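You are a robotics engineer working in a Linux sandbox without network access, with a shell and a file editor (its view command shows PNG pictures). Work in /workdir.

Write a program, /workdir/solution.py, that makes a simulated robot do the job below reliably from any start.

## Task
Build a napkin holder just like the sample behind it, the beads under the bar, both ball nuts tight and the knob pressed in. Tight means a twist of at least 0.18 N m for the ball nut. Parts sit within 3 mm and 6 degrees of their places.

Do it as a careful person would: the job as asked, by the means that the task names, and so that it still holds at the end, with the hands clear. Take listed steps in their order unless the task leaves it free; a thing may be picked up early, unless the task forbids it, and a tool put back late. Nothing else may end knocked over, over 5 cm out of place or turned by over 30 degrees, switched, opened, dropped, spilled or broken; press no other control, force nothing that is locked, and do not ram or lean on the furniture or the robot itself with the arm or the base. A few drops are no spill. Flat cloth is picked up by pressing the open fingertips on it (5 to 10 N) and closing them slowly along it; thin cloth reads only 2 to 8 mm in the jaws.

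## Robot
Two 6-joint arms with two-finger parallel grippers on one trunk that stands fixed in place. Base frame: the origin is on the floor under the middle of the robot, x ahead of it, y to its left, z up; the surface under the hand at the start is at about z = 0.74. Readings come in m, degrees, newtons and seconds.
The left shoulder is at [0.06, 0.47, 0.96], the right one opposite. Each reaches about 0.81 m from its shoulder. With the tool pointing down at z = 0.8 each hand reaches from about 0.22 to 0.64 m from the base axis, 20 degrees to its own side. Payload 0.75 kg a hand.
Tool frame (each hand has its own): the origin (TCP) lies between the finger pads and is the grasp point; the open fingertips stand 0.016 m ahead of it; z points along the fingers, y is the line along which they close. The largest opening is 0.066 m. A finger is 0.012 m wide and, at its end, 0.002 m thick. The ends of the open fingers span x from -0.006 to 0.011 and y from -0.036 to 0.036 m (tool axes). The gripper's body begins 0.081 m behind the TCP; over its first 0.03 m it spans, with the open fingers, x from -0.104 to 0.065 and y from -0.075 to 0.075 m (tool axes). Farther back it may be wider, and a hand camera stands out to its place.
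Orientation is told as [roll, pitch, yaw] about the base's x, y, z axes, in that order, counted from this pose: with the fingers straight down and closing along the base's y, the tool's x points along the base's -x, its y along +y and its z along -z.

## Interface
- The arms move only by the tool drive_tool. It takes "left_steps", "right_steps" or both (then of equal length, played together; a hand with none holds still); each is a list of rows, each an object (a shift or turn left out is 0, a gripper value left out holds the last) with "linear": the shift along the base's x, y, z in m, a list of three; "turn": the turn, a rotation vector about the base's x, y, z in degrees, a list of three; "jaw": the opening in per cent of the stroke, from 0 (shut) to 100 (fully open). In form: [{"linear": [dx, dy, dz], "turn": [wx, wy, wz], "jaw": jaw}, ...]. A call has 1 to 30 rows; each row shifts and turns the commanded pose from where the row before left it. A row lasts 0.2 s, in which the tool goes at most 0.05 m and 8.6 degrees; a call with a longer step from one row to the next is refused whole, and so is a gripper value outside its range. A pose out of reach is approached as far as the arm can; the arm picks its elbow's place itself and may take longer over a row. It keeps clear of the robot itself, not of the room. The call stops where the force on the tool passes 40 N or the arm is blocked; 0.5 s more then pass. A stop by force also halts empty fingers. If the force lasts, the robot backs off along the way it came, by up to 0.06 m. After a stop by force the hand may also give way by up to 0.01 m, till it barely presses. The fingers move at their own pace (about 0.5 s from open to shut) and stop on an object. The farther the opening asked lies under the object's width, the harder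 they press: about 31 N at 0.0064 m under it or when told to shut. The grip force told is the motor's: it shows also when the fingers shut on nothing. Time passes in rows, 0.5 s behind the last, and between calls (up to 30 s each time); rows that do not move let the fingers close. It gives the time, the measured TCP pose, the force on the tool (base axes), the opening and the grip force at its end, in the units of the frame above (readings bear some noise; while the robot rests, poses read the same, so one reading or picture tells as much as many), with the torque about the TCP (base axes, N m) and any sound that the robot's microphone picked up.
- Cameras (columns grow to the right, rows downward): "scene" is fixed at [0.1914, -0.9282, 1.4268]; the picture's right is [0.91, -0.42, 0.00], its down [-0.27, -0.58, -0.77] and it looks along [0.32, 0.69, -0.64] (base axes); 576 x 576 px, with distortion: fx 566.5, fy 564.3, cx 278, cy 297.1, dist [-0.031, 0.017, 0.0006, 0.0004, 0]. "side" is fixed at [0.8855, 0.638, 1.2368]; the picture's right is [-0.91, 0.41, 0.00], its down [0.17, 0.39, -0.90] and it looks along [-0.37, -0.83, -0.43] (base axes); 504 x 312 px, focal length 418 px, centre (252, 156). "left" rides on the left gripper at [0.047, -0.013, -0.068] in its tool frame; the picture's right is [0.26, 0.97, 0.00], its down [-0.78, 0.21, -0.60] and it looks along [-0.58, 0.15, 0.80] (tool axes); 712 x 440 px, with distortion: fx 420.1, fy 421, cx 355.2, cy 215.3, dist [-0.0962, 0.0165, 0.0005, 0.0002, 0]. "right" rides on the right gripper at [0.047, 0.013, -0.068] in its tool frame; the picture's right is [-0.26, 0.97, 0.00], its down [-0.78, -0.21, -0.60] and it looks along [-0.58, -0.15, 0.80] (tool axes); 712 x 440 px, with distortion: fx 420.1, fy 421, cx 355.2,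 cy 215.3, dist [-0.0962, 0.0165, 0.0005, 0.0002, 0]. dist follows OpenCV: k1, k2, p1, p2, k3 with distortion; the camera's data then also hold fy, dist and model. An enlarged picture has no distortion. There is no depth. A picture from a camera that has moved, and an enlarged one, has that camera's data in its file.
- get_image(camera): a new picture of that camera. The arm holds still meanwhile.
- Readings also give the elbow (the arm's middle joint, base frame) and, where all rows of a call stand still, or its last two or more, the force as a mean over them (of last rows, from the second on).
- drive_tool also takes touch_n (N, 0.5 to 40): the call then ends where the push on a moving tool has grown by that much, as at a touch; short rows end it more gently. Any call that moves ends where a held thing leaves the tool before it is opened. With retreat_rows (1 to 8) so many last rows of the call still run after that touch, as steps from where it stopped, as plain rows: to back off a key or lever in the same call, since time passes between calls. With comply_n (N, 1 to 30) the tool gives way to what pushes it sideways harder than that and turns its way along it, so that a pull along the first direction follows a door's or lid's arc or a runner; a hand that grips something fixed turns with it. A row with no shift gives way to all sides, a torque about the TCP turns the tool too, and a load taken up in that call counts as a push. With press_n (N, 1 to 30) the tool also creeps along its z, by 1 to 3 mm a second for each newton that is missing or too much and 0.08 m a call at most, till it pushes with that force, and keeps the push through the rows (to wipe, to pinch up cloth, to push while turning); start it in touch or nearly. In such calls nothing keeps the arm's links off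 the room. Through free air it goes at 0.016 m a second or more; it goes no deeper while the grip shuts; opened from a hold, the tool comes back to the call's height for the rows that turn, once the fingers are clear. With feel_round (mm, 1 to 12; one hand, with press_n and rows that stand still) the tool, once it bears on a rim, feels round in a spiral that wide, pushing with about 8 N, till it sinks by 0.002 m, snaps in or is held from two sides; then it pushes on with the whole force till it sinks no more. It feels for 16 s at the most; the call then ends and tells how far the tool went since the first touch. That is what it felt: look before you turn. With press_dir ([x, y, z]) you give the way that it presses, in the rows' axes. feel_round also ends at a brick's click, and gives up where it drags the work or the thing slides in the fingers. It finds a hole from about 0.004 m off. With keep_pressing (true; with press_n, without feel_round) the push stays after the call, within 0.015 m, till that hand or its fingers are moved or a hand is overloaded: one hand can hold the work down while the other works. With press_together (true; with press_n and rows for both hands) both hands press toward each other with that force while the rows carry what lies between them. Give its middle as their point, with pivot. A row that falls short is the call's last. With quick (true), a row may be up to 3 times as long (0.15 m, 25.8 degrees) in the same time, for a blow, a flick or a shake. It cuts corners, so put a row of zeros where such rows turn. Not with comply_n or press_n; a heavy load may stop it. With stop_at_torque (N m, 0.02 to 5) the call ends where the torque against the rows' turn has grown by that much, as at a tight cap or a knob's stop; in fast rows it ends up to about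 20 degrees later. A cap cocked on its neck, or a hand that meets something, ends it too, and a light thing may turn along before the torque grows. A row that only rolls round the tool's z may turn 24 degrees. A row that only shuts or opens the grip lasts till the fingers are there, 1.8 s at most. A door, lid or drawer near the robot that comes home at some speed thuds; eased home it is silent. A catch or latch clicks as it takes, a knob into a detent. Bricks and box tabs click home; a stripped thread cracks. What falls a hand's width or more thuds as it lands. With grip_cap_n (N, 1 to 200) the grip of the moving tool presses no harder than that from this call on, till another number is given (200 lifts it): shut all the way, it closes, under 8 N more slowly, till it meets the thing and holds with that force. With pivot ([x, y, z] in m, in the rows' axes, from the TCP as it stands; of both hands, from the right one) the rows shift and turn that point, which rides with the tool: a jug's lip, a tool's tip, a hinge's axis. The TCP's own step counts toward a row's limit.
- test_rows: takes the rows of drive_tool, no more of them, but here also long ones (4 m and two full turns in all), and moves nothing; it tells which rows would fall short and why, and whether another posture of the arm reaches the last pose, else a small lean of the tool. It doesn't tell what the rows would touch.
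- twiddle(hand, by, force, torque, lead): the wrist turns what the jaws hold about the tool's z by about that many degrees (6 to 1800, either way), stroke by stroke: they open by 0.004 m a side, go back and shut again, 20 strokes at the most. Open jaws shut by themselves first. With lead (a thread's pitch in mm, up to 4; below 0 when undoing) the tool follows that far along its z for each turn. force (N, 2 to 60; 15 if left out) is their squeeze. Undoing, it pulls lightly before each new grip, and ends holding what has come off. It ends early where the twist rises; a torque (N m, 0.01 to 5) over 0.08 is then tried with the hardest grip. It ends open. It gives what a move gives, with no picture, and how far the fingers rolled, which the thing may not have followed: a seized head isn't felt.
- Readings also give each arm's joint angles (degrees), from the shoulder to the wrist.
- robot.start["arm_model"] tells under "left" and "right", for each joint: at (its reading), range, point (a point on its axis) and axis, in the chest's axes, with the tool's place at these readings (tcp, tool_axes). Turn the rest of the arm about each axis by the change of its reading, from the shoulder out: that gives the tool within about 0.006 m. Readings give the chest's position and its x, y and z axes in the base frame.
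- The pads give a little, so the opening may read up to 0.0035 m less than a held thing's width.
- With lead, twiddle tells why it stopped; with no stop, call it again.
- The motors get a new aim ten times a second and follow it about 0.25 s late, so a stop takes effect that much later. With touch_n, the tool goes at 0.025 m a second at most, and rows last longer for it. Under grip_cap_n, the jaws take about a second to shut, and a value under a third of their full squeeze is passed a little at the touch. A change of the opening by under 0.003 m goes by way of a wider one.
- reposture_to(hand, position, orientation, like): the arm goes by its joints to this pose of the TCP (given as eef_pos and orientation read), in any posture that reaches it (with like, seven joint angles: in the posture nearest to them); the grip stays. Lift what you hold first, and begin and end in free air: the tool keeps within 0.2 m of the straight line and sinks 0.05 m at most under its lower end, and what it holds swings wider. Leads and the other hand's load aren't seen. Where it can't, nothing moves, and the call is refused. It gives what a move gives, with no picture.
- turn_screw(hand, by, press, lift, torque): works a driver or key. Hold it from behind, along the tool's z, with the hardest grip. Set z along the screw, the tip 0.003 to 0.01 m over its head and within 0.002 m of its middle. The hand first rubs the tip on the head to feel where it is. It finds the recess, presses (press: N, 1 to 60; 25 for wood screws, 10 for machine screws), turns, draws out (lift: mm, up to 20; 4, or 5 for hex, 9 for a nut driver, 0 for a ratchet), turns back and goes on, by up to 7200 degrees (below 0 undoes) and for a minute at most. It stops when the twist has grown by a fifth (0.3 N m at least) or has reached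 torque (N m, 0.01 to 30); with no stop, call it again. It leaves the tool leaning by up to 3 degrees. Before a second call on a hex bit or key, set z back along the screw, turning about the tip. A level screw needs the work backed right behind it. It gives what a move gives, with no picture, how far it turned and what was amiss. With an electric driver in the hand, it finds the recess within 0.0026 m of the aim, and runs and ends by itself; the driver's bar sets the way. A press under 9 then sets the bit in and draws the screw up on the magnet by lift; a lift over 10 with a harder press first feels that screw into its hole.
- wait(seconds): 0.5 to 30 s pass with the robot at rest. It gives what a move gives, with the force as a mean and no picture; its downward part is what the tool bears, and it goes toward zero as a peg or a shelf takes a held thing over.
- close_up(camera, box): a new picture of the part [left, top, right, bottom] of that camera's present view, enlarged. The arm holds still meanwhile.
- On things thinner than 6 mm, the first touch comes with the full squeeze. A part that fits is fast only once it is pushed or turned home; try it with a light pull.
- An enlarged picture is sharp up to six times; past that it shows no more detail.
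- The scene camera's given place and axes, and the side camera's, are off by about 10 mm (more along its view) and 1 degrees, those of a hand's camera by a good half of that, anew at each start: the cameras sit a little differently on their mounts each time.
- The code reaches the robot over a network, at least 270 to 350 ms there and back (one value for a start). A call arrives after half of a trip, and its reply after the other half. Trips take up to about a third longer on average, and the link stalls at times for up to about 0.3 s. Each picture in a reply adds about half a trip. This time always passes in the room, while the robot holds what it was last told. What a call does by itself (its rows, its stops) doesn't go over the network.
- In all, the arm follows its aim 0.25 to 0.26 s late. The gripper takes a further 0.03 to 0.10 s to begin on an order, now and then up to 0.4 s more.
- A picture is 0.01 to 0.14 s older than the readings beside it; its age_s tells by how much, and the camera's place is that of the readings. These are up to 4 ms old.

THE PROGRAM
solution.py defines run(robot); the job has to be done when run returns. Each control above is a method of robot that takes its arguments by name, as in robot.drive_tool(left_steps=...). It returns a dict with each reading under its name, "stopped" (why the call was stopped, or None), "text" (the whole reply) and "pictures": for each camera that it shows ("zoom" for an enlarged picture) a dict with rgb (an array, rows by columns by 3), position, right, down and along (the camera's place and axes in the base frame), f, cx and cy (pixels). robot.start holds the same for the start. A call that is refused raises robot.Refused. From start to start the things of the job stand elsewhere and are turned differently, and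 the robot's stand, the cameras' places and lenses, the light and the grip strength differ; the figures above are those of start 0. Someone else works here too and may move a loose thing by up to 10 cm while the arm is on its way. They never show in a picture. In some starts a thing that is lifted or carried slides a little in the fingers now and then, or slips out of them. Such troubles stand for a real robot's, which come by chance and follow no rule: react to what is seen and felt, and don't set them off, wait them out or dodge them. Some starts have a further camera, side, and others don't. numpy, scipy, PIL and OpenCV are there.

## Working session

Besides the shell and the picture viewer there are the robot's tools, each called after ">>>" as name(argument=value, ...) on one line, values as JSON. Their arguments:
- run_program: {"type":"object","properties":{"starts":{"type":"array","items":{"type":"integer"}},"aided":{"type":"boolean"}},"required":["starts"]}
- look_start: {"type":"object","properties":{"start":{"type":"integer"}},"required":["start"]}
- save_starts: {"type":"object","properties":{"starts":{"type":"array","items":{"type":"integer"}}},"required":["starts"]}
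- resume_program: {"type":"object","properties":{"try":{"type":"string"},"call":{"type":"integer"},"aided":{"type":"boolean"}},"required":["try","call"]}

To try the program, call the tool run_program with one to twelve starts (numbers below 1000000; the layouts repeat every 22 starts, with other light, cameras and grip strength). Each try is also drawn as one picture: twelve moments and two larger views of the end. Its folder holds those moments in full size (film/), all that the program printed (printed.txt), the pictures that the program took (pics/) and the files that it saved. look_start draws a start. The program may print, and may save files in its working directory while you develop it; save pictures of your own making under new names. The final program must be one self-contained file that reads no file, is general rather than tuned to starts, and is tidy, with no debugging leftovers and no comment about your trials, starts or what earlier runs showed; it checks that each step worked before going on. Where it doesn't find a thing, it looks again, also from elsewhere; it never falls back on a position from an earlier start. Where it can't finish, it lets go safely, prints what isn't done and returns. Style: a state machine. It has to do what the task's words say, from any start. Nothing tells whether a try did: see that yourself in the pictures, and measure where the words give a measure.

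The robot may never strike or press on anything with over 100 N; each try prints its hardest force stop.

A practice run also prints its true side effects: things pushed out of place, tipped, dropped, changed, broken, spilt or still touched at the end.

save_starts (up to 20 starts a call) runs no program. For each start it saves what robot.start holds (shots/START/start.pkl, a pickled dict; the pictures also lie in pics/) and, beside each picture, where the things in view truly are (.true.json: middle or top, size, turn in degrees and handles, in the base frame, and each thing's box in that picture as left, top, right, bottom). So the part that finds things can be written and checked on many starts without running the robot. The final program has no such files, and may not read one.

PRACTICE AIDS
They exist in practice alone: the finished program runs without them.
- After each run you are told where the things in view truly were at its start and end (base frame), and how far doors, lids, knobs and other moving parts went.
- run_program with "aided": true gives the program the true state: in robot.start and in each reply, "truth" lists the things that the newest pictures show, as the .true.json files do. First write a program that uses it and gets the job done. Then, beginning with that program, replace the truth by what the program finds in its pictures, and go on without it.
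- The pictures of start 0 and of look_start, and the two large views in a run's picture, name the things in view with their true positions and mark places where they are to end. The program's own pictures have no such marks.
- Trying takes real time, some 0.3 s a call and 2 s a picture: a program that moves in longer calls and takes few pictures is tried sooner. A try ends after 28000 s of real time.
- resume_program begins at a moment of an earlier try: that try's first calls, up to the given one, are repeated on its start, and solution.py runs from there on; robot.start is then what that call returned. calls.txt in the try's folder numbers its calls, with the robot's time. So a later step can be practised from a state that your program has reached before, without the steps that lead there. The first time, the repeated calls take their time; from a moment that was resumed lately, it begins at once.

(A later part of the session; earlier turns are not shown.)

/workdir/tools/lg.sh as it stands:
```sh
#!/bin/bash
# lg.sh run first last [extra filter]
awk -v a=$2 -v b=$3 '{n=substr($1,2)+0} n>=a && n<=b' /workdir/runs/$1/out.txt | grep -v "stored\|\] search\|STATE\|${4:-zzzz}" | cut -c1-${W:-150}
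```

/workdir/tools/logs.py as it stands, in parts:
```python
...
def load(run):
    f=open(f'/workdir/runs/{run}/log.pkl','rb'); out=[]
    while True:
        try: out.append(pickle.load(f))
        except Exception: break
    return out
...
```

View /workdir/runs/026_start5/film.png

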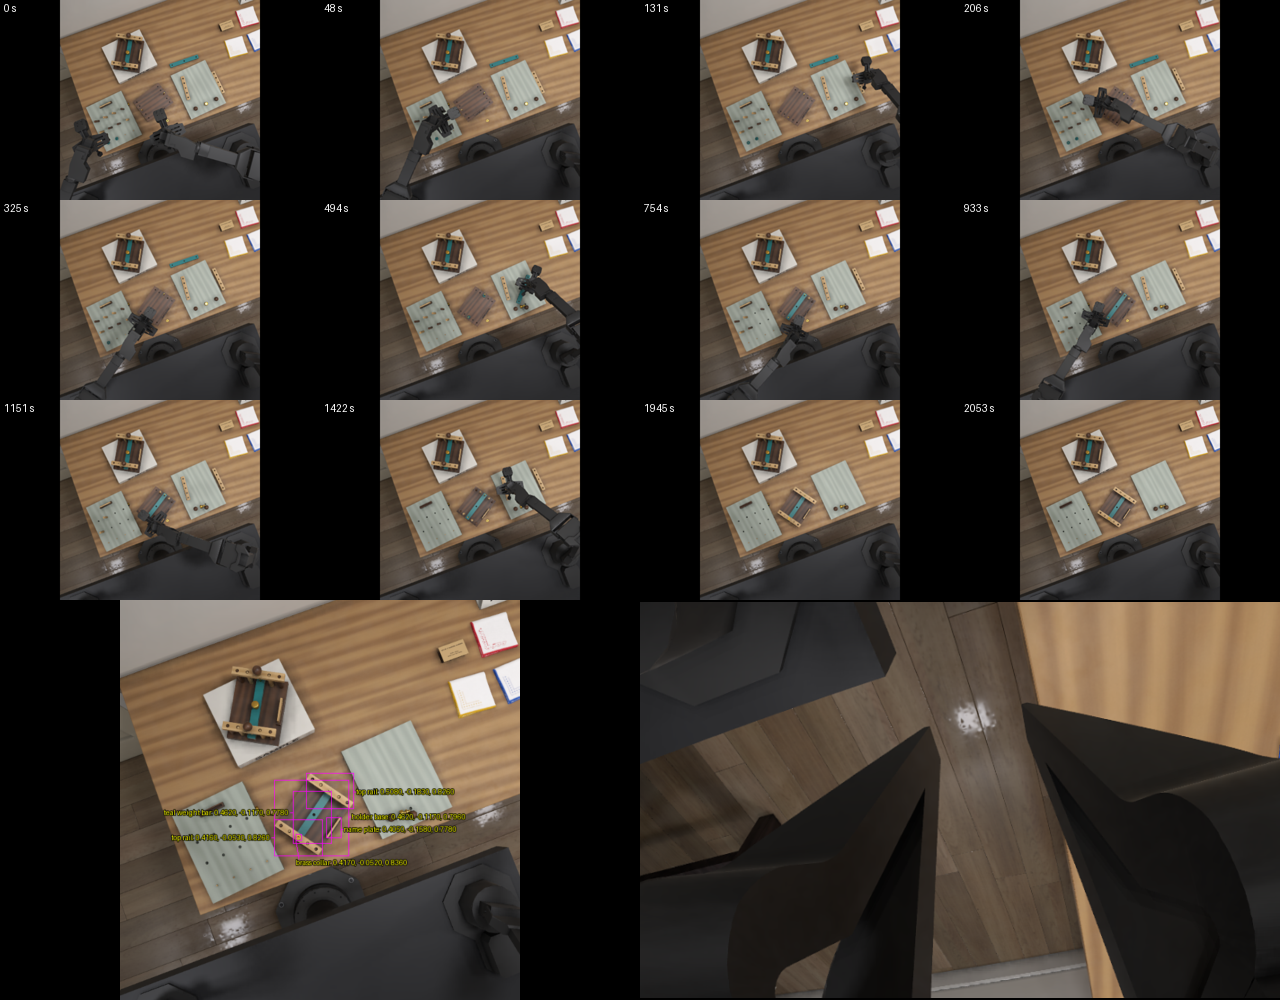

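```bash
cd /workdir/tools; python3 t_z.py 026_start5 60 3 4 85 94 132 141 && python3 t_calls.py 026_start5 86 94 | cut -c1-220;  python3 t_calls.py 026_start5 133 141 | cut -c1-220; grep -n "def collar_shape" -A6 ../src/c_shapes.py; python3 - <<'EOF'
import json,glob
for f in sorted(glob.glob('/workdir/shots/5/*scene*.true.json')+glob.glob('/workdir/shots/5/pics/*.true.json')):
    d=json.load(open(f))
    d=d.get('things',d) if isinstance(d,dict) else d
    for x in d:
        if 'collar' in x['name']: print(f[-30:],x)
EOF
```

```text
86 r 9 cmd [  7.9  15.6 -39.3] [-1.   1.5  0. ] got [ 10.4  17.4 -32.2] q [ 42.6  60.3  50.8  22.4  33.1 -30. ] F [1.3 0.4 1.9] w0.0 t188.2 
87 r 8 cmd [ 1.3  1.  -0. ] [ 0.3 -0.2 -0.1] got [ 1.  -1.4 -1.2] q [ 42.4  60.3  51.3  23.2  32.5 -30.5] F [-0.3  0.4  1.6] w0.0 t190.6 
88 r 8 cmd [0.3 1.8 1.2] [-0.  -0.2  0.2] got [ 0.1  1.6 -2.6] q [ 42.5  61.1  50.1  22.4  33.2 -29.7] F [-4.2 -2.8  1.3] w0.0 t193.1 
89 r 8 cmd [0.1 0.6 2.5] [ 0.2 -0.3  0.1] got [0.2 2.  4.2] q [ 42.6  60.7  50.3  22.8  32.7 -30.4] F [1.5 1.3 1.8] w0.0 t195.6 
90 r 6 cmd [  0.1   0.1 -20. ] [0. 0. 0.] got [ -0.9  -0.2 -18.5] q [ 42.7  62.6  50.3  24.1  31.  -32. ] F [-1.4 -0.3  1.9] w0.0 t197.6 
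91 r 2 cmd [ 0.   0.  -1.2] [0. 0. 0.] got [-0.2 -0.3 -2.2] q [ 42.7  62.7  50.3  24.1  30.9 -32. ] F [-2.3 -1.6  1.7] w0.0 t198.9 
92 r 7 cmd [  1.3 -30.1  11.6] [ 0.7 -0.6 -0.6] got [ -5.6 -22.8 -14.4] q [ 41.3  59.6  60.3  32.7  25.  -42.2] F [ 4.7  6.  -0.1] w0.0 t201.2 
93 r 6 cmd [ 3.2  1.6 42. ] [ 1.  -0.9 -0.6] got [ 5.8 -4.3 30. ] q [ 40.7  56.1  61.1  29.7  26.8 -39.1] F [ 5.   4.2 -3.3] w0.0 t203.2 
133 r 11 cmd [ 13.3  24.4 -28.9] [ 0.5 -0.4  0.2] got [ 10.3  26.2 -29.6] q [ 43.   60.8  50.3  22.5  32.5 -29.9] F [-0.6 -1.2  1.4] w0.0 t282.7 
134 r 8 cmd [ 3.5 -2.4  0.4] [0. 0. 0.] got [ 3.  -5.1 -2. ] q [ 42.4  60.9  50.2  22.9  33.  -30.6] F [1.4 1.1 0.2] w0.0 t285.1 
135 r 8 cmd [0.2 1.9 1.4] [0. 0. 0.] got [-0.3  0.4  0.7] q [ 42.4  61.   49.7  22.4  33.6 -30. ] F [-3.7 -3.5  2.3] w0.0 t287.6 
136 r 8 cmd [0.1 1.3 0.6] [ 0.2 -0.1 -0. ] got [-0.5  1.4 -0.3] q [ 42.6  61.1  49.5  22.1  33.7 -29.9] F [-4.5 -2.9  1.8] w0.0 t290.1 
137 r 8 cmd [0.6 0.5 0.7] [ 0.3 -0.1 -0.1] got [0.8 0.9 2.7] q [ 42.6  60.8  49.8  22.4  33.  -30. ] F [-2.5 -1.5  1.7] w0.0 t292.5 
138 r 6 cmd [  0.1   0.1 -21.6] [0. 0. 0.] got [ -0.9  -0.1 -21.1] q [ 42.6  63.   49.8  23.7  31.  -31.6] F [-2.1 -2.6  2.6] w0.0 t294.6 
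139 r 7 cmd [  1.5 -32.8  13. ] [ 0.3 -0.9 -0.5] got [ -4.9 -27.1 -14.9] q [ 40.9  59.4  60.6  32.7  25.1 -42.5] F [ 6.1  5.4 -1. ] w0.0 t296.9 
140 r 6 cmd [ 3.3  1.1 40.8] [ 0.9 -1.  -0.6] got [ 4.4 -2.6 34.7] q [ 40.6  55.3  61.9  29.7  26.6 -39.3] F [ 4.7  3.4 -3.1] w0.0 t299.0 
55:def collar_shape():
56-    shape = Shape().round(mm((7.3, -4), (8, -3.3), (8, 3.3), (7.3, 4)), step=0.0007)
57-    for k in (-1, 1):
58-        shape.circle(mm(0, 0, 4 * k), 3.5 * MM, k, hole=True)
59-        shape.rim(4 * k * MM, 7.3 * MM, UP * k, vec(1, 0, k)).rim(3.3 * k * MM, 8 * MM, vec(1, 0, k), vec(1, 0, 0))
60-        shape.post(7.3 * MM, 4 * k * MM, 3.3 * k * MM, top_radius=8 * MM)
61-    return shape.post(8 * MM, -3.3 * MM, 3.3 * MM)
hots/5/pics/000_left.true.json {'name': 'brass collar', 'centre': [0.363, -0.149, 0.744], 'size': [0.016, 0.015, 0.008], 'yaw': 115.0, 'tilt': 0, 'foot_top_z': [0.74, 0.748]}
ots/5/pics/000_right.true.json {'name': 'brass collar', 'centre': [0.363, -0.149, 0.744], 'size': [0.016, 0.015, 0.008], 'yaw': 115.0, 'tilt': 0, 'foot_top_z': [0.74, 0.748], 'box': [324, 26, 346, 50]}
ots/5/pics/000_scene.true.json {'name': 'brass collar', 'centre': [0.363, -0.149, 0.744], 'size': [0.016, 0.015, 0.008], 'yaw': 115.0, 'tilt': 0, 'foot_top_z': [0.74, 0.748], 'box': [306, 343, 313, 351]}
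hots/5/pics/000_side.true.json {'name': 'brass collar', 'centre': [0.363, -0.149, 0.744], 'size': [0.016, 0.015, 0.008], 'yaw': 115.0, 'tilt': 0, 'foot_top_z': [0.74, 0.748], 'box': [300, 188, 307, 193]}
```

View /workdir/view/out.png

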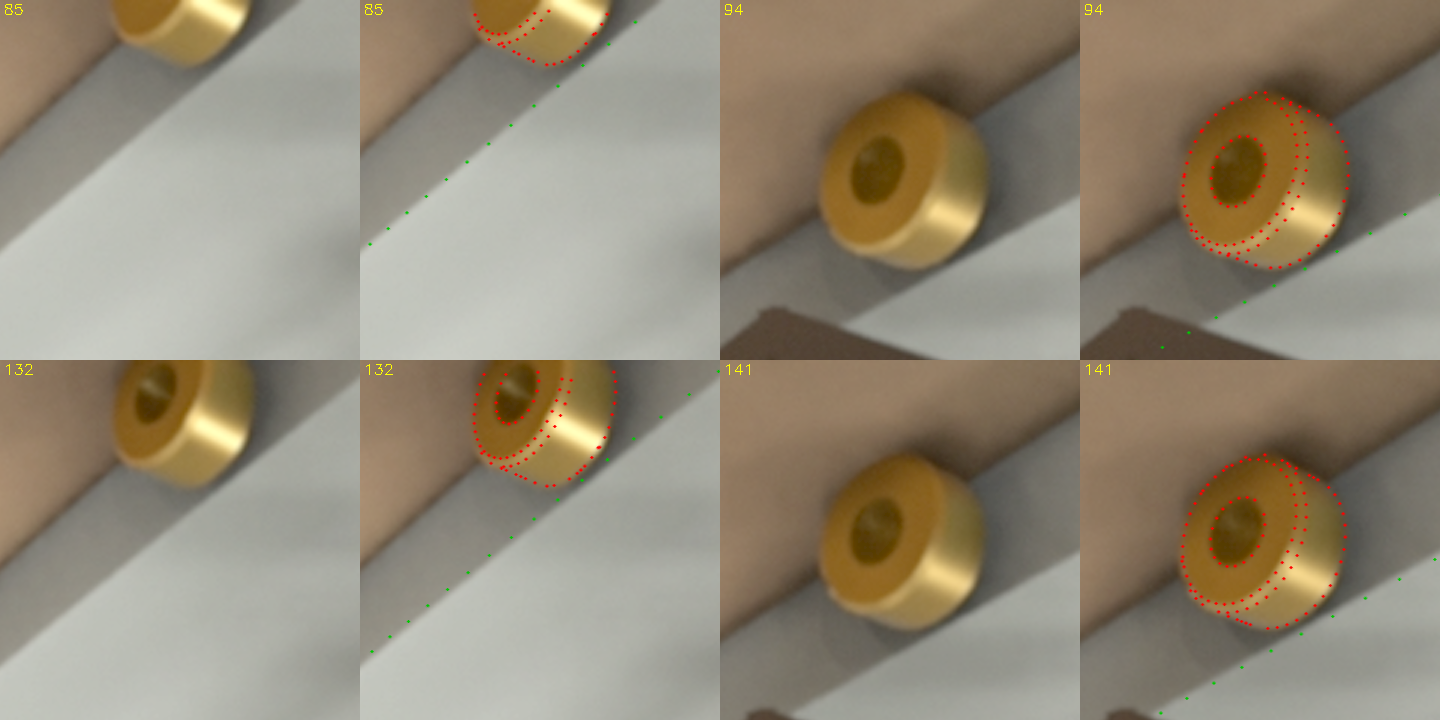

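```bash
cd /workdir; cat src/e_arm.py
```

```text
# ---------------------------------------------------------------- arms

DEAD_BAND = vec(0.27, 0.65, 0.6, 0.1, 0.2, 0.3) * DEG       # how far a joint's command must lead before it follows
RUN_UP = vec(0.9, 1.9, 2.0, 0.5, 0.9, 1.6) * DEG           # a swing of the command that surely crosses that band
GIVE = vec(0, 0.13, 0.2, 0.7, 0.6, 0) * DEG                # how far a joint sags for each N m
EASY_LOW = vec(-100, -60, 32, -115, 15, -167) * DEG
EASY_HIGH = vec(100, 63, 150, 115, 118, 167) * DEG
STROKE = 0.066
BEAM = vec(0.183, 0.864)                                    # the front and the top of the beam that carries the shoulders
HAND_BALLS = mm((4, -41, -9, 13), (4, 41, -9, 13), (-41, 0, -149, 45), (28, 0, -115, 23))


def clear_of_beam(T):
    """How far the hand is from the robot's beam, at a pose or a stack of them."""
    centres = T[..., ::2, :3] @ HAND_BALLS[:, :3].T + T[..., ::2, 3:]
    return (np.linalg.norm(np.maximum(centres - BEAM[:, None], 0), axis=-2) - HAND_BALLS[:, 3]).min(-1)


class Trouble(Exception):
    """Something is not as it should be; the job has to get its bearings again."""


class Arm:
    """One arm with its gripper and camera. Poses are true ones; joint angles are as the motors read them."""

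    def __init__(self, robot, belief, hand):
        self.robot, self.belief, self.hand = robot, belief, hand
        start = robot.start
        self.kinematics = Kinematics(start["arm_model"][hand], start["chest position"])
        self.shoulder = self.kinematics.shoulder
        self.told_mount = inv(tool_reading(start, hand)) @ camera_pose(start["pictures"][hand])
        self.names = [hand + " offsets", hand + " stand", hand + " mount"]
        belief.reset(self.names[0], np.zeros(6), vec(1.2, 0.7, 0.7, 2.5, 2.5, 2.5) * DEG)
        belief.reset(self.names[1], np.zeros(6), np.r_[0.008, 0.005, 0.003, vec(0.4, 0.4, 0.01) * DEG])
        belief.reset(self.names[2], np.zeros(6), np.r_[0.005, 0.005, 0.007, vec(0.5, 0.5, 0.5) * DEG])
        self.held = None
        self.read(start)
        self.aim = self.q - self.sag(self.q)
        self.planned = self.q
        self.axis = -UP      # the commanded direction of the fingers

    # what the readings mean

    def read(self, reply):
        told = self.kinematics.from_reading(reply[self.hand + "_joint angles"])
        self.q = self.agreed(told, tool_reading(reply, self.hand), 0.4)
        self.width = reply[self.hand + "_gripper_width"]
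        self.squeeze = reply[self.hand + "_finger_force"]
        self.force = np.array(reply[self.hand + "_force"], float)
        self.moment = np.array(reply[self.hand + "_moment"], float)

    def agreed(self, q, told_pose, share):
        """Joint angles between q and those of a told pose of the tool."""
        J = self.kinematics.jacobian(q) * vec(1, 1, 1, 0.25, 0.25, 0.25)[:, None]
        miss = difference(told_pose, self.kinematics.forward(q)) * vec(1, 1, 1, 0.25, 0.25, 0.25)
        return q + share * np.linalg.solve(J.T @ J + 1e-4 * np.eye(6), J.T @ miss)

    def sag(self, q):
        T, points, axes = self.kinematics.chain(q)
        torque = np.zeros(6)
        for centre, mass, last in (((points[1] + points[2]) / 2, 0.8, 2), ((points[2] + points[3]) / 2, 0.9, 3),
                                   (0.6 * points[3] + 0.4 * T[:3, 3], 0.9, 6)):
            arm = centre - points[:last]
            torque[:last] += 9.8 * mass * (arm[:, 0] * axes[:last, 1] - arm[:, 1] * axes[:last, 0])
        return GIVE * torque

    def stand(self, error):
        R = rot(error[3:])
        return pose(self.shoulder + error[:3] - R @ self.shoulder, R)

    def tool_at(self, q):
        return self.stand(self.belief[self.names[1]]) @ self.kinematics.forward(q + self.belief[self.names[0]])

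    def camera_function(self, q):
        return lambda offsets, stand, mount: (self.stand(stand) @ self.kinematics.forward(q + offsets)
                                              @ nudged(self.told_mount, mount))

    @property
    def T(self):
        return self.tool_at(self.q)

    @property
    def mount(self):
        return nudged(self.told_mount, self.belief[self.names[2]])

    def solve(self, T):
        """The joint readings that put the tool at T, a pose or a stack of them."""
        return self.kinematics.inverse(inv(self.stand(self.belief[self.names[1]])) @ T) - self.belief[self.names[0]]

    def joints_for(self, T, slack=0.0):
        """The joint readings for a pose, or None if it is out of easy reach."""
        q = self.solve(T)
        return q if (q > EASY_LOW - slack).all() and (q < EASY_HIGH + slack).all() and clear_of_beam(T) > 0.003 else None

    def strain(self, T, slack=0.0):
        """How awkward each pose of a stack is; infinite where it is out of easy reach by more than the slack."""
        q = self.solve(T)
        room = np.nan_to_num(np.minimum(q - EASY_LOW, EASY_HIGH - q), nan=-1.0)
        room = np.concatenate([room, 15 * (clear_of_beam(T)[..., None] - 0.012)], -1)
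        cost = (np.maximum(1 - room / (18 * DEG), 0) ** 2).sum(-1) + np.nan_to_num(0.2 * q[..., 3] ** 2 + 0.03 * q[..., 5] ** 2)
        return np.where((room > -slack).all(-1), cost + 5 * (room < 0).any(-1), np.inf)

    def outlook(self, T, points):
        """For each pose of a stack, the share of the points that the camera has in view over the fingers."""
        cameras = T @ self.mount
        seen = (points - cameras[:, None, :3, 3]) @ cameras[:, :3, :3]
        x, y = (seen[..., i] / np.maximum(seen[..., 2], 1e-3) for i in (0, 1))
        return ((np.abs(x) < 0.8) & (y > -0.5) & (y < -0.2)).mean(1)

    # motion

    def play(self, rows, jaw=None, rest=0, **options):
        """Drive these rows, then stand still for rest rows; a held part that is gone is struck from the world."""
        rows = rows + [{} for _ in range(rest if rows else max(rest, 1))]
        if jaw is not None:
            rows[0] = {**rows[0], "jaw": float(np.clip(jaw / STROKE * 100, 0, 100))}
        for first in range(0, len(rows), 30):
            reply = self.robot.drive_tool(**{self.hand + "_steps": rows[first:first + 30]}, **options)
            self.read(reply)
            if "out of reach" in reply["text"]:
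                reply = {**reply, "stopped": reply["stopped"] or f"the {self.hand} hand cannot get there"}
            log_reply(self, reply)  #dbg
            if reply["stopped"]:
                self.lose_aim()
                break
        part = self.held
        if part and self.width < 0.002:
            part.lose()
            raise Trouble(f"the {part.kind.name} slipped out of the fingers")
        return reply

    def send(self, steps, jaw=None, rest=0, **options):
        """Nudge the commanded pose by these steps, a row or more for each."""
        rows, command = [], self.kinematics.forward(self.aim)
        for step in steps:
            pieces = math.ceil(max(norm(step[:3]) / 0.049, norm(step[3:]) / (8.5 * DEG), 1e-6))
            rows += [{"linear": (step[:3] / pieces).tolist(), "turn": (step[3:] / pieces / DEG).tolist()}] * pieces
            command, self.axis = nudged(command, step), rot(step[3:]) @ self.axis
        aim = self.kinematics.inverse(command)
        self.aim = self.aim if np.isnan(aim).any() else aim
        return self.play(rows, jaw, rest, **options)

    def lose_aim(self):
        """After the robot has changed its command by itself, tell it from how hard the tool is pushed."""
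        self.planned = self.q
        self.aim = self.q - self.sag(self.q) - GIVE * 1.4 * (self.kinematics.jacobian(self.q)[:3].T @ self.force)
        self.axis = self.kinematics.forward(self.aim)[:3, 2]

    def roll(self, angle, rate, **options):
        """Turn the last joint alone by the angle, at most by rate in each row."""
        count = max(math.ceil(abs(angle) / rate), 1)
        self.aim, self.planned = (q + vec(0, 0, 0, 0, 0, angle) for q in (self.aim, self.planned))
        return self.play([{"turn": (self.axis * angle / count / DEG).tolist()}] * count, **options)

    def bear(self, force, **options):
        """Move the command so that the tool, if it is blocked, presses down the harder by that force, and not sideways."""
        change = GIVE * (self.kinematics.jacobian(self.q)[:3].T @ (-UP * force))
        commands = [self.kinematics.forward(self.aim + change * share) for share in np.linspace(0, 1, 2 + int(abs(force) / 8))]
        return self.send([difference(b, a) for a, b in zip(commands, commands[1:])], **options)

    def relax(self, depth):
        """Have the command lead by the arm's sag alone, so that the tool will creep no farther than that depth."""
        goal = shifted(self.kinematics.forward(self.q - self.sag(self.q)), -UP * depth)
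        self.planned = self.q
        return self.send([difference(goal, self.kinematics.forward(self.aim))])

    def drive(self, path, jaw=None, rest=0, run_up=None, **options):
        """Follow a joint path through free air, the command leading by the joints' sag and friction.

        With run_up, each joint comes to its last angle from the side that those signs give."""
        q = self.planned
        lag = np.clip(self.aim - q + self.sag(q), -DEAD_BAND, DEAD_BAND)
        aims = [self.aim]
        for target in path:
            lag = np.clip(lag + 12 * np.where(np.abs(target - q) > 0.02 * DEG, target - q, 0), -DEAD_BAND, DEAD_BAND)
            q = target
            aims.append(q - self.sag(q) + lag)
        if run_up is not None:
            lag = run_up * DEAD_BAND
            aims[-1:] = [q - self.sag(q) + lag - run_up * RUN_UP * share for share in (1, 1, 0.6, 0.25, 0)]
        commands = [self.kinematics.forward(aim) for aim in aims]
        reply = self.send([difference(b, a) for a, b in zip(commands, commands[1:])], jaw, rest, **options)
        if reply["stopped"]:
            raise Trouble(reply["stopped"])
        self.planned, self.aim = self.q, self.q - self.sag(self.q) + lag

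    def slide(self, shifts, jaw=None, rest=0, turn=np.zeros(3), **options):
        """Shift the command, a row for each shift; the first row also makes the turn."""
        true = self.kinematics.jacobian(self.q + self.belief[self.names[0]])
        told = self.kinematics.jacobian(self.q)
        rates = rot(self.belief[self.names[1]][3:]) @ (true @ np.linalg.inv(told))[:3, :3]
        steps = [np.r_[np.linalg.solve(rates, shift), 0, 0, 0] for shift in shifts]
        steps[0][3:] = turn
        planned = self.kinematics.inverse(nudged(self.kinematics.forward(self.planned), sum(steps)))
        self.planned = self.planned if np.isnan(planned).any() else planned
        return self.send(steps, jaw, rest, **options)

    def straight(self, start, end, step=0.02):
        """The joint path of a straight move, or None where it leaves the arm's reach."""
        d = difference(end, start)
        n = math.ceil(max(norm(d[:3]) / step, norm(d[3:]) / (7 * DEG), 1e-6))
        path = [self.joints_for(nudged(start, d * (i + 1) / n), 4 * DEG) for i in range(n)]
        return None if any(q is None for q in path) else path

    def swing(self, start, end, step=0.04):
        """The joint path of a move by the joints, eased at its end."""
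        samples = [self.kinematics.forward(start + (end - start) * s) for s in np.linspace(0, 1, 7)]
        rates = np.array([difference(a, b) for a, b in zip(samples, samples[1:])]) * 6
        n = math.ceil(max(np.linalg.norm(rates[:, :3], axis=1).max() / step,
                          np.linalg.norm(rates[:, 3:], axis=1).max() / (7.6 * DEG), np.abs(end - start).max() / (12 * DEG), 1e-6))
        shares = np.r_[np.arange(1, n) / n, 1 - 0.3 / n, 1] if n > 1 else [1.0]
        return [start + (end - start) * s for s in shares]

    def sides(self, q, direction):
        """The way in which each joint turns as the tool goes on in that direction."""
        rates = np.linalg.solve(self.kinematics.jacobian(q), np.r_[direction, 0, 0, 0])
        return np.where(rates > -0.3, 1.0, -1.0)

    def settle(self, T, point, within, span=0.0):
        """Bring a point of the tool so near over where the pose T has it, ready to go down; span weighs the tool's turn.

        The joints stick and slip, so the tool comes in afresh, always from the same side, until it happens to stop right."""
        place = apply(T, point)
        side = unit(np.cross(UP, place - self.shoulder))
        for attempt in range(8):
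            miss, turn = place - apply(self.T, point), difference(T, self.T)[3:]
            if norm(np.r_[miss[:2], 0.15 * miss[2], span * turn * vec(0.3, 0.3, 1)]) < within * (1 + 0.08 * attempt):
                break
            share, turn = (1.0, 0.75, 0.55)[min(attempt, 2)], turn * (norm(turn) > 0.3 * DEG)
            miss = place - apply(nudged(self.T, np.r_[0, 0, 0, turn]), point)
            shifts = [0.018 * UP, miss * share - 0.007 * side, np.zeros(3), 0.007 * side - 0.006 * UP] + [-0.004 * UP] * 3
            stop = self.slide(shifts, rest=1, turn=turn * share)["stopped"]
            if stop or self.force[2] > 14:
                raise Trouble(stop or f"the {self.hand} hand ran into something")
            self.planned = self.q
        log("  settle", attempt, miss * 1e3, difference(T, self.T)[3:] / DEG)  #dbg
```

```bash
cd /workdir; W=150 tools/lg.sh 026_start14 46 50 "look \|confirm" ; W=150 tools/lg.sh 026_start14 470 480 "confirm"; W=150 tools/lg.sh 026_start14 553 625 "look \|confirm\|\] go"; echo; W=150 tools/lg.sh 026_start15 54 72 "look \|confirm\|\] go";  W=150 tools/lg.sh 026_start15 400 422 "confirm"; W=150 tools/lg.sh 026_start5 510 520 "confirm"
```

```text
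[46] go right [ 0.37 -0.15  0.95] room 27 1 1
[48] base [3.91 2.54 0.   0.   0.   3.05]
[48] LOOSEN collar [0.57 0.05 0.75] [0. 1. 0.] None
[48] LOOSEN collar [0.57 0.05 0.75] [0. 1. 0.] None
[48] MOVE bead left 0.3/1.2 True [0.32 0.19 0.76] [ 0.4  -0.04  0.77]
[48] go right [ 0.26 -0.57  1.05] room 144 1 1
[49] go left [0.32 0.19 0.81] room 25 1 2
[471] look right base 0.96/96/5
[471] hold rail [(0.86, 172)] [ 2.56  1.   -1.65 -0.31 -0.44 -1.31]
[473] look right tray 0.99/73/0
[473] hold rail [(0.87, 173)] [ 0.19  0.03 -0.45 -0.15  0.08  0.22]
[475] look right
[477] look right
[477] TROUBLE the base is not where it was
[477] go right [ 0.35 -0.15  1.01] room 103 1 1
[479] look right base 0.79/369/3 tray 1.00/73/0
[479] MOVE rail right 0.0/4.7 False [ 0.36 -0.15  0.99] [ 0.45 -0.42  0.76]
[479] go right [ 0.46 -0.41  0.77] room 39 1 1
[553] inspect collar 0.84 0.84/100 [ 0.01 -0.14 -0.91  0.23 -0.5  -0.  ]
[553] CHECK collar -0.9
[553] NO ROUTE collar
[553] LOOSEN collar [0.57 0.05 0.75] [0. 1. 0.] None
[553] DRAG left 0.7/9.4 [27.  0.  0.]
[556] refind collar 0.79 0.82/42 [ 1.43 -2.79  0.2   0.02  0.25 -0.07]
[556]   other 0.71 0.81 0.84/41 [ 1.5  -2.72  0.22 -0.   -0.    3.06]
[561]   settle 4 [-0.92 -0.29 -1.29] [ 0.03 -0.09 -0.04]
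[562] down [ 0.54  1.   -0.65  0.    0.08  0.16] [-3.3  1.2  1.7]
[563] dragged [ 28.     0.59 -14.92  -0.28   0.26  -0.13] [27.  0.  0.] [-7.2  4.2  3.8]
[567] refind collar 0.08 0.15/64 [-0.32  1.94 -0.04 -0.06  0.38 -0.  ]
[567]   other 0.49 0.46 0.55/71 [-7.6  -2.41  4.16 73.18 62.89 62.85]
[567] TROUBLE a collar is not where it was
[582] NO ROUTE collar
[582] LOOSEN collar [0.57 0.05 0.75] [0. 1. 0.] None
[582] DRAG left 0.7/10.6 [25.37  9.23  0.  ]
[584] refind collar 0.73 0.75/43 [ 0.43  1.56 -0.07 -0.02 -0.2  -0.38]
[584]   other 0.65 0.59 0.60/37 [ 0.2   4.68 -0.13 -0.    0.04 21.62]
[590]   settle 5 [-0.02  0.09  1.19] [-0.15 -0.44 -0.06]
[592] down [ 0.87  0.59 -0.51  0.02  0.25  0.2 ] [-5.6  3.6  3.8]
[593] dragged [ 25.12   9.31 -14.27  -0.36   0.36   0.43] [25.37  9.23  0.  ] [-6.9  3.5  2.5]
[597] refind collar 0.07 0.16/64 [ 0.26  2.04 -0.02 -0.21  0.37  0.  ]
[597]   other 0.72 0.80 0.81/37 [-12.33  -4.94   3.95  72.25  64.45  64.45]
[597] NO ROUTE collar
[597] LOOSEN collar [0.57 0.05 0.75] [ 0.  1. -0.] None
[597] DRAG left 0.7/8.4 [25.37  9.23  0.  ]
[599] refind collar 0.73 0.75/39 [-0.19 -0.16 -0.03 -0.01 -0.06 -0.74]
[599]   other 0.35 0.30 0.43/80 [ 6.65 -1.42  0.03 -0.01 -0.04 -1.72]
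[603]   settle 3 [-0.5  -0.72 -0.46] [ 0.11 -0.01  0.12]
[604] down [ 0.03  2.57 -1.2   0.19  0.13  0.23] [-5.3  3.2  2.8]
[605] dragged [ 27.55   8.52 -14.41  -0.57   0.52   0.68] [25.37  9.23  0.  ] [-7.2  3.3  2.6]
[609] refind collar 0.06 0.20/71 [-1.84  4.   -0.1  -0.37  0.22  0.  ]
[609]   other 0.86 0.90 0.90/35 [-14.56  -4.03   4.02  73.97  61.38  61.4 ]
[609] NO ROUTE collar
[609] LOOSEN collar [0.57 0.05 0.75] [0. 1. 0.] None
[609] DRAG left 0.7/8.4 [25.37  9.23  0.  ]
[611] refind collar 0.78 0.79/47 [-0.07  0.25  0.01 -0.13 -0.63 -0.12]
[611]   other 0.67 0.70 0.73/44 [-0.37  0.87  0.44 -0.01 -0.02  5.37]
[617]   settle 5 [0.97 0.04 0.89] [-0.04  0.    0.03]
[618] down [-1.43  0.69 -0.44  0.1  -0.03  0.1 ] [-1.5  1.1  2.2]
[619] dragged [ 25.14  10.83 -14.63  -0.49   0.38   0.32] [25.37  9.23  0.  ] [-6.7  3.   1.8]
[623] refind collar 0.08 0.21/74 [-1.06  2.7  -0.08 -0.21  0.04  0.  ]
[623]   other 0.58 0.54 0.68/24 [-14.08   0.76   3.98  58.56  83.82  83.83]
[623] TROUBLE a collar is not where it was

[54] base [ 1.13  2.22  0.    0.    0.   -0.31]
[54] LOOSEN collar [0.31 0.25 0.75] [0. 1. 0.] None
[56] refind collar 0.39 0.41/49 [-3.42 -0.27  0.    0.95 -0.23  1.7 ]
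[56]   other 0.92 0.94 0.94/33 [ -6.51  -1.    -0.09   0.01  -0.01 -75.53]
[56] MOVE bead left 0.8/1.4 True [0.36 0.22 0.76] [ 0.4  -0.02  0.77]
[58] refind bead 0.82 0.86/114 [-4.28 -3.94 -0.47 -0.14  0.25  0.1 ]
[67]   settle 7 [-1.39  0.75  0.52] [0.26 0.21 0.07]
[68] down [-0.2   0.24 -0.75 -0.3  -0.16 -0.  ] [ 0.1 -0.7  2. ]
[69] grip 17.1 32.7 [-0.17 -0.1  -0.86 -0.43 -0.13 -0.25] [-0.7 -1.2  6.3]
[70] lift [ 1.33 -0.38 23.65 -0.2  -0.18  0.35] [-0.5  0.3 -2.9]
[72] hold bead [(0.92, 78)] [ 0.45 -0.09  0.08 -0.08  0.73  0.03]
[400] down [ 1.17  0.7   0.47  0.33 -0.02 -0.18] [ 0.8 -0.6  1.2]
[401] grip 11.5 33.0 [ 1.19  0.46 -0.39  0.39 -0.01 -0.38] [0.  0.  1.6]
[402] lift [ 2.11  0.   21.83  0.4   0.51 -0.21] [-0.6 -0.3 -2.2]
[402] go left [ 0.42 -0.03  0.82] room 37 4 3
[404] look left base 0.96/73/1
[404] hold pale spindle [(0.74, 107), (0.73, 106)] [-0.26  0.04  0.06  0.51 -0.15 -0.16]
[406] look left
[406] hold pale spindle [(0.86, 110)] [-0.16  0.06  0.17 -0.08 -0.03  0.03]
[408] look left rack 0.71/125/2
[410] look left rack 0.77/162/2
[410] TROUBLE the base is not where it was
[410] go left [0.29 0.   1.01] room 24 1 1
[412] look left base 0.89/473/1
[412] MOVE pale spindle left 0.0/5.2 False [0.29 0.01 1.  ] [ 0.42 -0.02  0.79]
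[412] go left [ 0.42 -0.02  0.82] room 33 1 5
[414] look left base 1.00/81/1
[414] hold pale spindle [(0.85, 107)] [ 0.06 -0.05 -0.15 -0.13 -0.08  0.04]
[416] look left
[416] hold pale spindle [(0.9, 110)] [ 0.12 -0.11 -0.07  0.1   0.19 -0.03]
[418] look left rack 0.69/125/1
[420] look left rack 0.74/157/2
[420] TROUBLE the base is not where it was
[420] go left [0.29 0.   1.01] room 22 1 1
[422] look left base 0.91/459/0
[422] MOVE pale spindle left 0.0/5.2 False [0.29 0.01 1.  ] [ 0.42 -0.02  0.79]
[422] go left [ 0.42 -0.02  0.82] room 33 1 5
[510]   settle 0 [0.12 0.59 2.22] [ 0.29  0.   -0.12]
[511] down [-1.65 -1.81 -1.17 -0.39  0.25  0.2 ] [ 0.7 -0.1  1.1]
[512] grip 11.6 22.5 [-1.92 -1.24 -1.27 -0.2   0.33  0.08] [-0.6 -0.8  4.2]
[513] lift [-2.21 -1.98 20.3  -0.42  0.4   0.03] [-0.2  0.4 -3. ]
[513] go right [ 0.56 -0.15  0.83] room 18 5 4
[515] look right
[515] hold dark spindle [(0.83, 91)] [-0.62  0.14  0.65 -0.25 -0.82  0.04]
[517] look right
[519] look right
[519] TROUBLE the base is not where it was
[519] go right [ 0.39 -0.14  1.02] room 60 1 1
```

```bash
cd /workdir/tools; K=0.65 python3 t_f.py 026_start14 3 556 567 584 597 609 623; ls ../runs/026_start14/snap_0553* ../runs/026_start5/snap_0932* ../runs/026_start5/snap_0063*;  W=150 ./lg.sh 026_start15 985 1200 "look \|confirm\|\] go\|  ! " | head -150
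```

```text
../runs/026_start14/snap_0553_choose.pkl
../runs/026_start14/snap_0553_loosen.pkl
../runs/026_start5/snap_0063_choose.pkl
../runs/026_start5/snap_0063_loosen.pkl
../runs/026_start5/snap_0932_choose.pkl
../runs/026_start5/snap_0932_loosen.pkl
[988] inspect collar 0.72 0.73/105 [-0.28 -0.15 -0.43  0.37 -1.   -0.  ]
[988] CHECK collar -0.4
[988] MOVE ball nut right 0.0/0.0 True [ 0.31 -0.27  0.77] [ 0.37 -0.04  0.85]
[991] refind ball nut 0.07 0.07/64 [-1.45 -0.55 -0.04 -0.   -0.    0.01]
[991]   other 1.00 0.98 0.98/64 [-9.48 -3.94  0.34  0.   -0.   -0.22]
[993] refind ball nut 0.99 0.99/64 [ 0.05  0.12  0.    0.   -0.   -0.01]
[995]   settle 1 [ 0.59  0.18 -0.23] [ 0.06 -0.19  0.08]
[996] down [-0.64  1.25 -0.39  0.03  0.14  0.07] [1.5 0.7 2. ]
[997] grip 23.2 33.4 [-0.82  0.45 -0.99 -0.08 -0.01 -0.06] [1.8 1.3 5.4]
[998] lift [ 1.6   1.6  22.93 -0.05 -0.25 -0.13] [ 0.3 -0.1 -2.8]
[1001] hold ball nut [(0.93, 42)] [ 1.06 -0.32 -0.55 -0.   -0.    0.  ]
[1003] hold ball nut [(0.9, 43)] [ 0.27  0.11 -0.38  0.   -0.   -0.  ]
[1005]   settle 2 [-0.01  0.34  2.42] [ 0.09 -0.22 -0.06]
[1006] sink [0.67 0.46 1.01] [1.3 0.1 1.8] 0.0
[1007] sink [ 0.69  0.53 -2.96] [1.2 0.3 0.6] 0.0
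[1008] sink [ 0.12  0.44 -4.68] [-1.3 -1.6  2.3] 2.5
[1013] nut 0.90/65 [-0.47  0.02  6.41] in hand [ 0.98 -0.47  3.58]
[1015] twist 0.1 False q6 161 [-0.09  0.1   0.09] [ 1.   2.  -0.4] w 22.6
[1018] nut 0.89/61 [-0.29 -0.    5.63] in hand [ 2.47 -0.94  3.85]
[1019]   settle 0 [ 0.2   0.64 -0.9 ] [-0.2   0.08 -0.06]
[1020] down [-1.06 -0.26 -0.13  0.24 -0.03  0.1 ] [1.1 0.  0.5]
[1022] nut 0.90/64 [-0.03  0.01  5.54] in hand [2.76 0.46 4.94]
[1025]   settle 2 [0.33 0.2  4.83] [ 0.57 -0.31  0.04]
[1027] down [-1.05  0.63 -0.08 -0.07 -0.06  0.06] [-0.5  1.5  0.8]
[1029] nut 0.88/65 [0.21 0.13 5.79] in hand [0.89 1.22 4.49]
[1031] twist 0.1 False q6 161 [0.07 0.07 0.06] [-0.5  0.3  0.7] w 22.6
[1034] nut 0.92/65 [0.05 2.32 4.93] in hand [-0.74  0.22  6.16]
[1036] twist 0.1 False q6 161 [ 0.09 -0.01  0.07] [-1.3 -1.6 -1. ] w 22.7
[1039] nut 0.87/65 [-0.56  0.28  4.08] in hand [ 0.67 -0.02  7.15]
[1041] twist 0.1 False q6 162 [0.08 0.12 0.03] [ 0.5  0.9 -0.3] w 23.3
[1044] nut 0.88/64 [ 0.58 -0.2   3.35] in hand [0.87 0.41 8.93]
[1046] twist 0.1 False q6 161 [0.04 0.05 0.09] [1.4 2.  0. ] w 23.2
[1049] nut 0.88/64 [0.47 0.61 2.4 ] in hand [ 1.13  0.29 10.16]
[1054]   settle 4 [0.58 0.36 0.99] [ 0.13 -0.11 -0.25]
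[1056] down [-0.41  1.15 -0.23  0.49 -0.35  0.32] [0.7 1.2 1.6]
[1058] nut 0.89/65 [-0.03  0.16  2.3 ] in hand [-0.42  1.34  4.91]
[1060] twist 0.1 True q6 78 [-0.12  0.08 -0.18] [ 0.5 -0.1  0.8] w 22.5
[1063] nut 0.78/64 [0.21 2.7  1.25] in hand [2.48 1.39 3.67]
[1064]   settle 0 [-0.58 -0.11 -0.17] [-0.44 -0.05 -0.84]
[1065] down [-0.1  -0.13 -0.65  0.51  0.12  0.75] [0.9 0.8 1.7]
[1067] nut 0.88/66 [ 0.3  -0.23  1.58] in hand [0.78 0.76 3.85]
[1069] twist 0.12 True q6 -162 [-0.08  0.07 -0.15] [1.7 1.2 0.4] w 23.7
[1072] twist 0.21 False q6 -133 [-0.06  0.04  0.08] [4.  1.4 3.9] w 22.8
[1076] nut 0.87/66 [0.02 0.53 1.68] in hand [-1.1   0.11  3.56]
[1078] twist 0.12 True q6 -160 [-0.11  0.07 -0.19] [0.  1.4 0.8] w 22.7
[1081] twist 0.21 False q6 -133 [ 0.11 -0.06  0.46] [2.7 0.4 4.2] w 22.6
[1085] nut 0.88/67 [ 0.84 -0.57  1.34] in hand [-2.98 -0.73  3.43]
[1086]   settle 0 [-0.28 -0.25  1.71] [-0.54 -0.01 -0.82]
[1088] down [-1.09  1.6  -0.16  0.76 -0.05  0.85] [1.1 0.4 1.2]
[1090] nut 0.85/65 [-0.25  0.26  1.48] in hand [-0.11  2.43  7.18]
[1092] twist 0.12 True q6 -146 [ 0.04  0.03 -0.22] [-0.5 -0.4  0.6] w 23.1
[1095] twist 0.21 False q6 -119 [-0.02 -0.02  0.29] [3.3 1.2 6.7] w 22.6
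[1099] nut 0.87/58 [0.33 0.58 1.63] in hand [-1.04 -4.02  6.21]
[1101]   settle 1 [-0.04 -0.32 -1.99] [ 0.13 -0.1   0.06]
[1102] down [-0.    0.53 -0.63 -0.15  0.14 -0.07] [0.2 0.2 1.4]
[1104] nut 0.87/66 [-0.26  0.38  1.6 ] in hand [-0.5   0.28  7.43]
[1106] twist 0.12 True q6 -161 [-0.03  0.06 -0.17] [0.4 0.2 0.8] w 23.7
[1109] twist 0.21 False q6 -134 [-0.04  0.09  0.32] [3.4 2.3 7. ] w 22.8
[1113] nut 0.89/66 [ 0.47 -0.53  1.42] in hand [-1.09 -0.41  5.19]
[1115] twist 0.12 True q6 -156 [-0.14  0.02 -0.15] [0.5 1.  1.2] w 23.7
[1118] twist 0.21 False q6 -129 [0.17 0.   0.37] [-0.7 -2.1  3.8] w 23.4
[1122] nut 0.85/67 [-0.55 -1.55  1.67] in hand [-3.57 -0.29  3.83]
[1123]   settle 0 [-0.19 -0.26 -0.66] [-0.41  0.28 -0.52]
[1125] down [-0.18  0.55 -1.68  0.41 -0.14  0.5 ] [1.4 0.7 1.5]
[1127] nut 0.85/66 [-0.13  0.03  1.78] in hand [0.46 0.29 2.97]
[1127] TROUBLE the ball nut does not come tight
[1149] nut 0.87/64 [-0.57 -0.09  0.56] in hand [-0.54 -1.34 39.83]
[1151]   settle 1 [-0.48 -0.47  0.57] [ 0.24 -0.29 -0.36]
[1152] down [ 0.55  0.82  0.37 -0.26  0.32  0.28] [-0.8  0.   2.1]
[1154] nut 0.83/65 [0.6  0.12 1.44] in hand [-0.37  1.4   7.92]
[1156] nut 0.81/66 [0.22 0.02 1.65] in hand [-1.85  1.69  7.89]
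[1158] twist 0.1 True q6 -93 [ 0.02 -0.15 -0.33] [-0.8  1.1  2. ] w 21.8
[1161] nut 0.78/54 [-5.04  4.69  1.89] in hand [-3.54 -6.21  7.44]
[1164]   settle 2 [ 0.24 -0.1   0.93] [-0.01 -0.15 -0.06]
[1166] down [-0.36  0.14  0.45  0.27 -0.02  0.05] [0.5 1.1 2.2]
[1168] nut 0.83/64 [ 0.69 -0.97  1.29] in hand [1.5  1.95 6.08]
[1170] twist 0.12 True q6 -160 [-0.15  0.04 -0.2 ] [-0.8  2.2  0. ] w 22.8
[1173] twist 0.21 False q6 -133 [-0.27  0.02  0.37] [2.3 1.4 8.1] w 22.8
[1177] nut 0.83/67 [-3.42 -2.06  1.77] in hand [-1.9  -1.2   4.92]
[1179] twist 0.12 True q6 -160 [-0.21 -0.02 -0.28] [-0.2  1.5  0.9] w 22.9
[1182] twist 0.21 True q6 -137 [-0.02  0.03 -0.05] [0.4 0.9 1.6] w 22.2
[1192] TROUBLE the ball nut is not in its place
```

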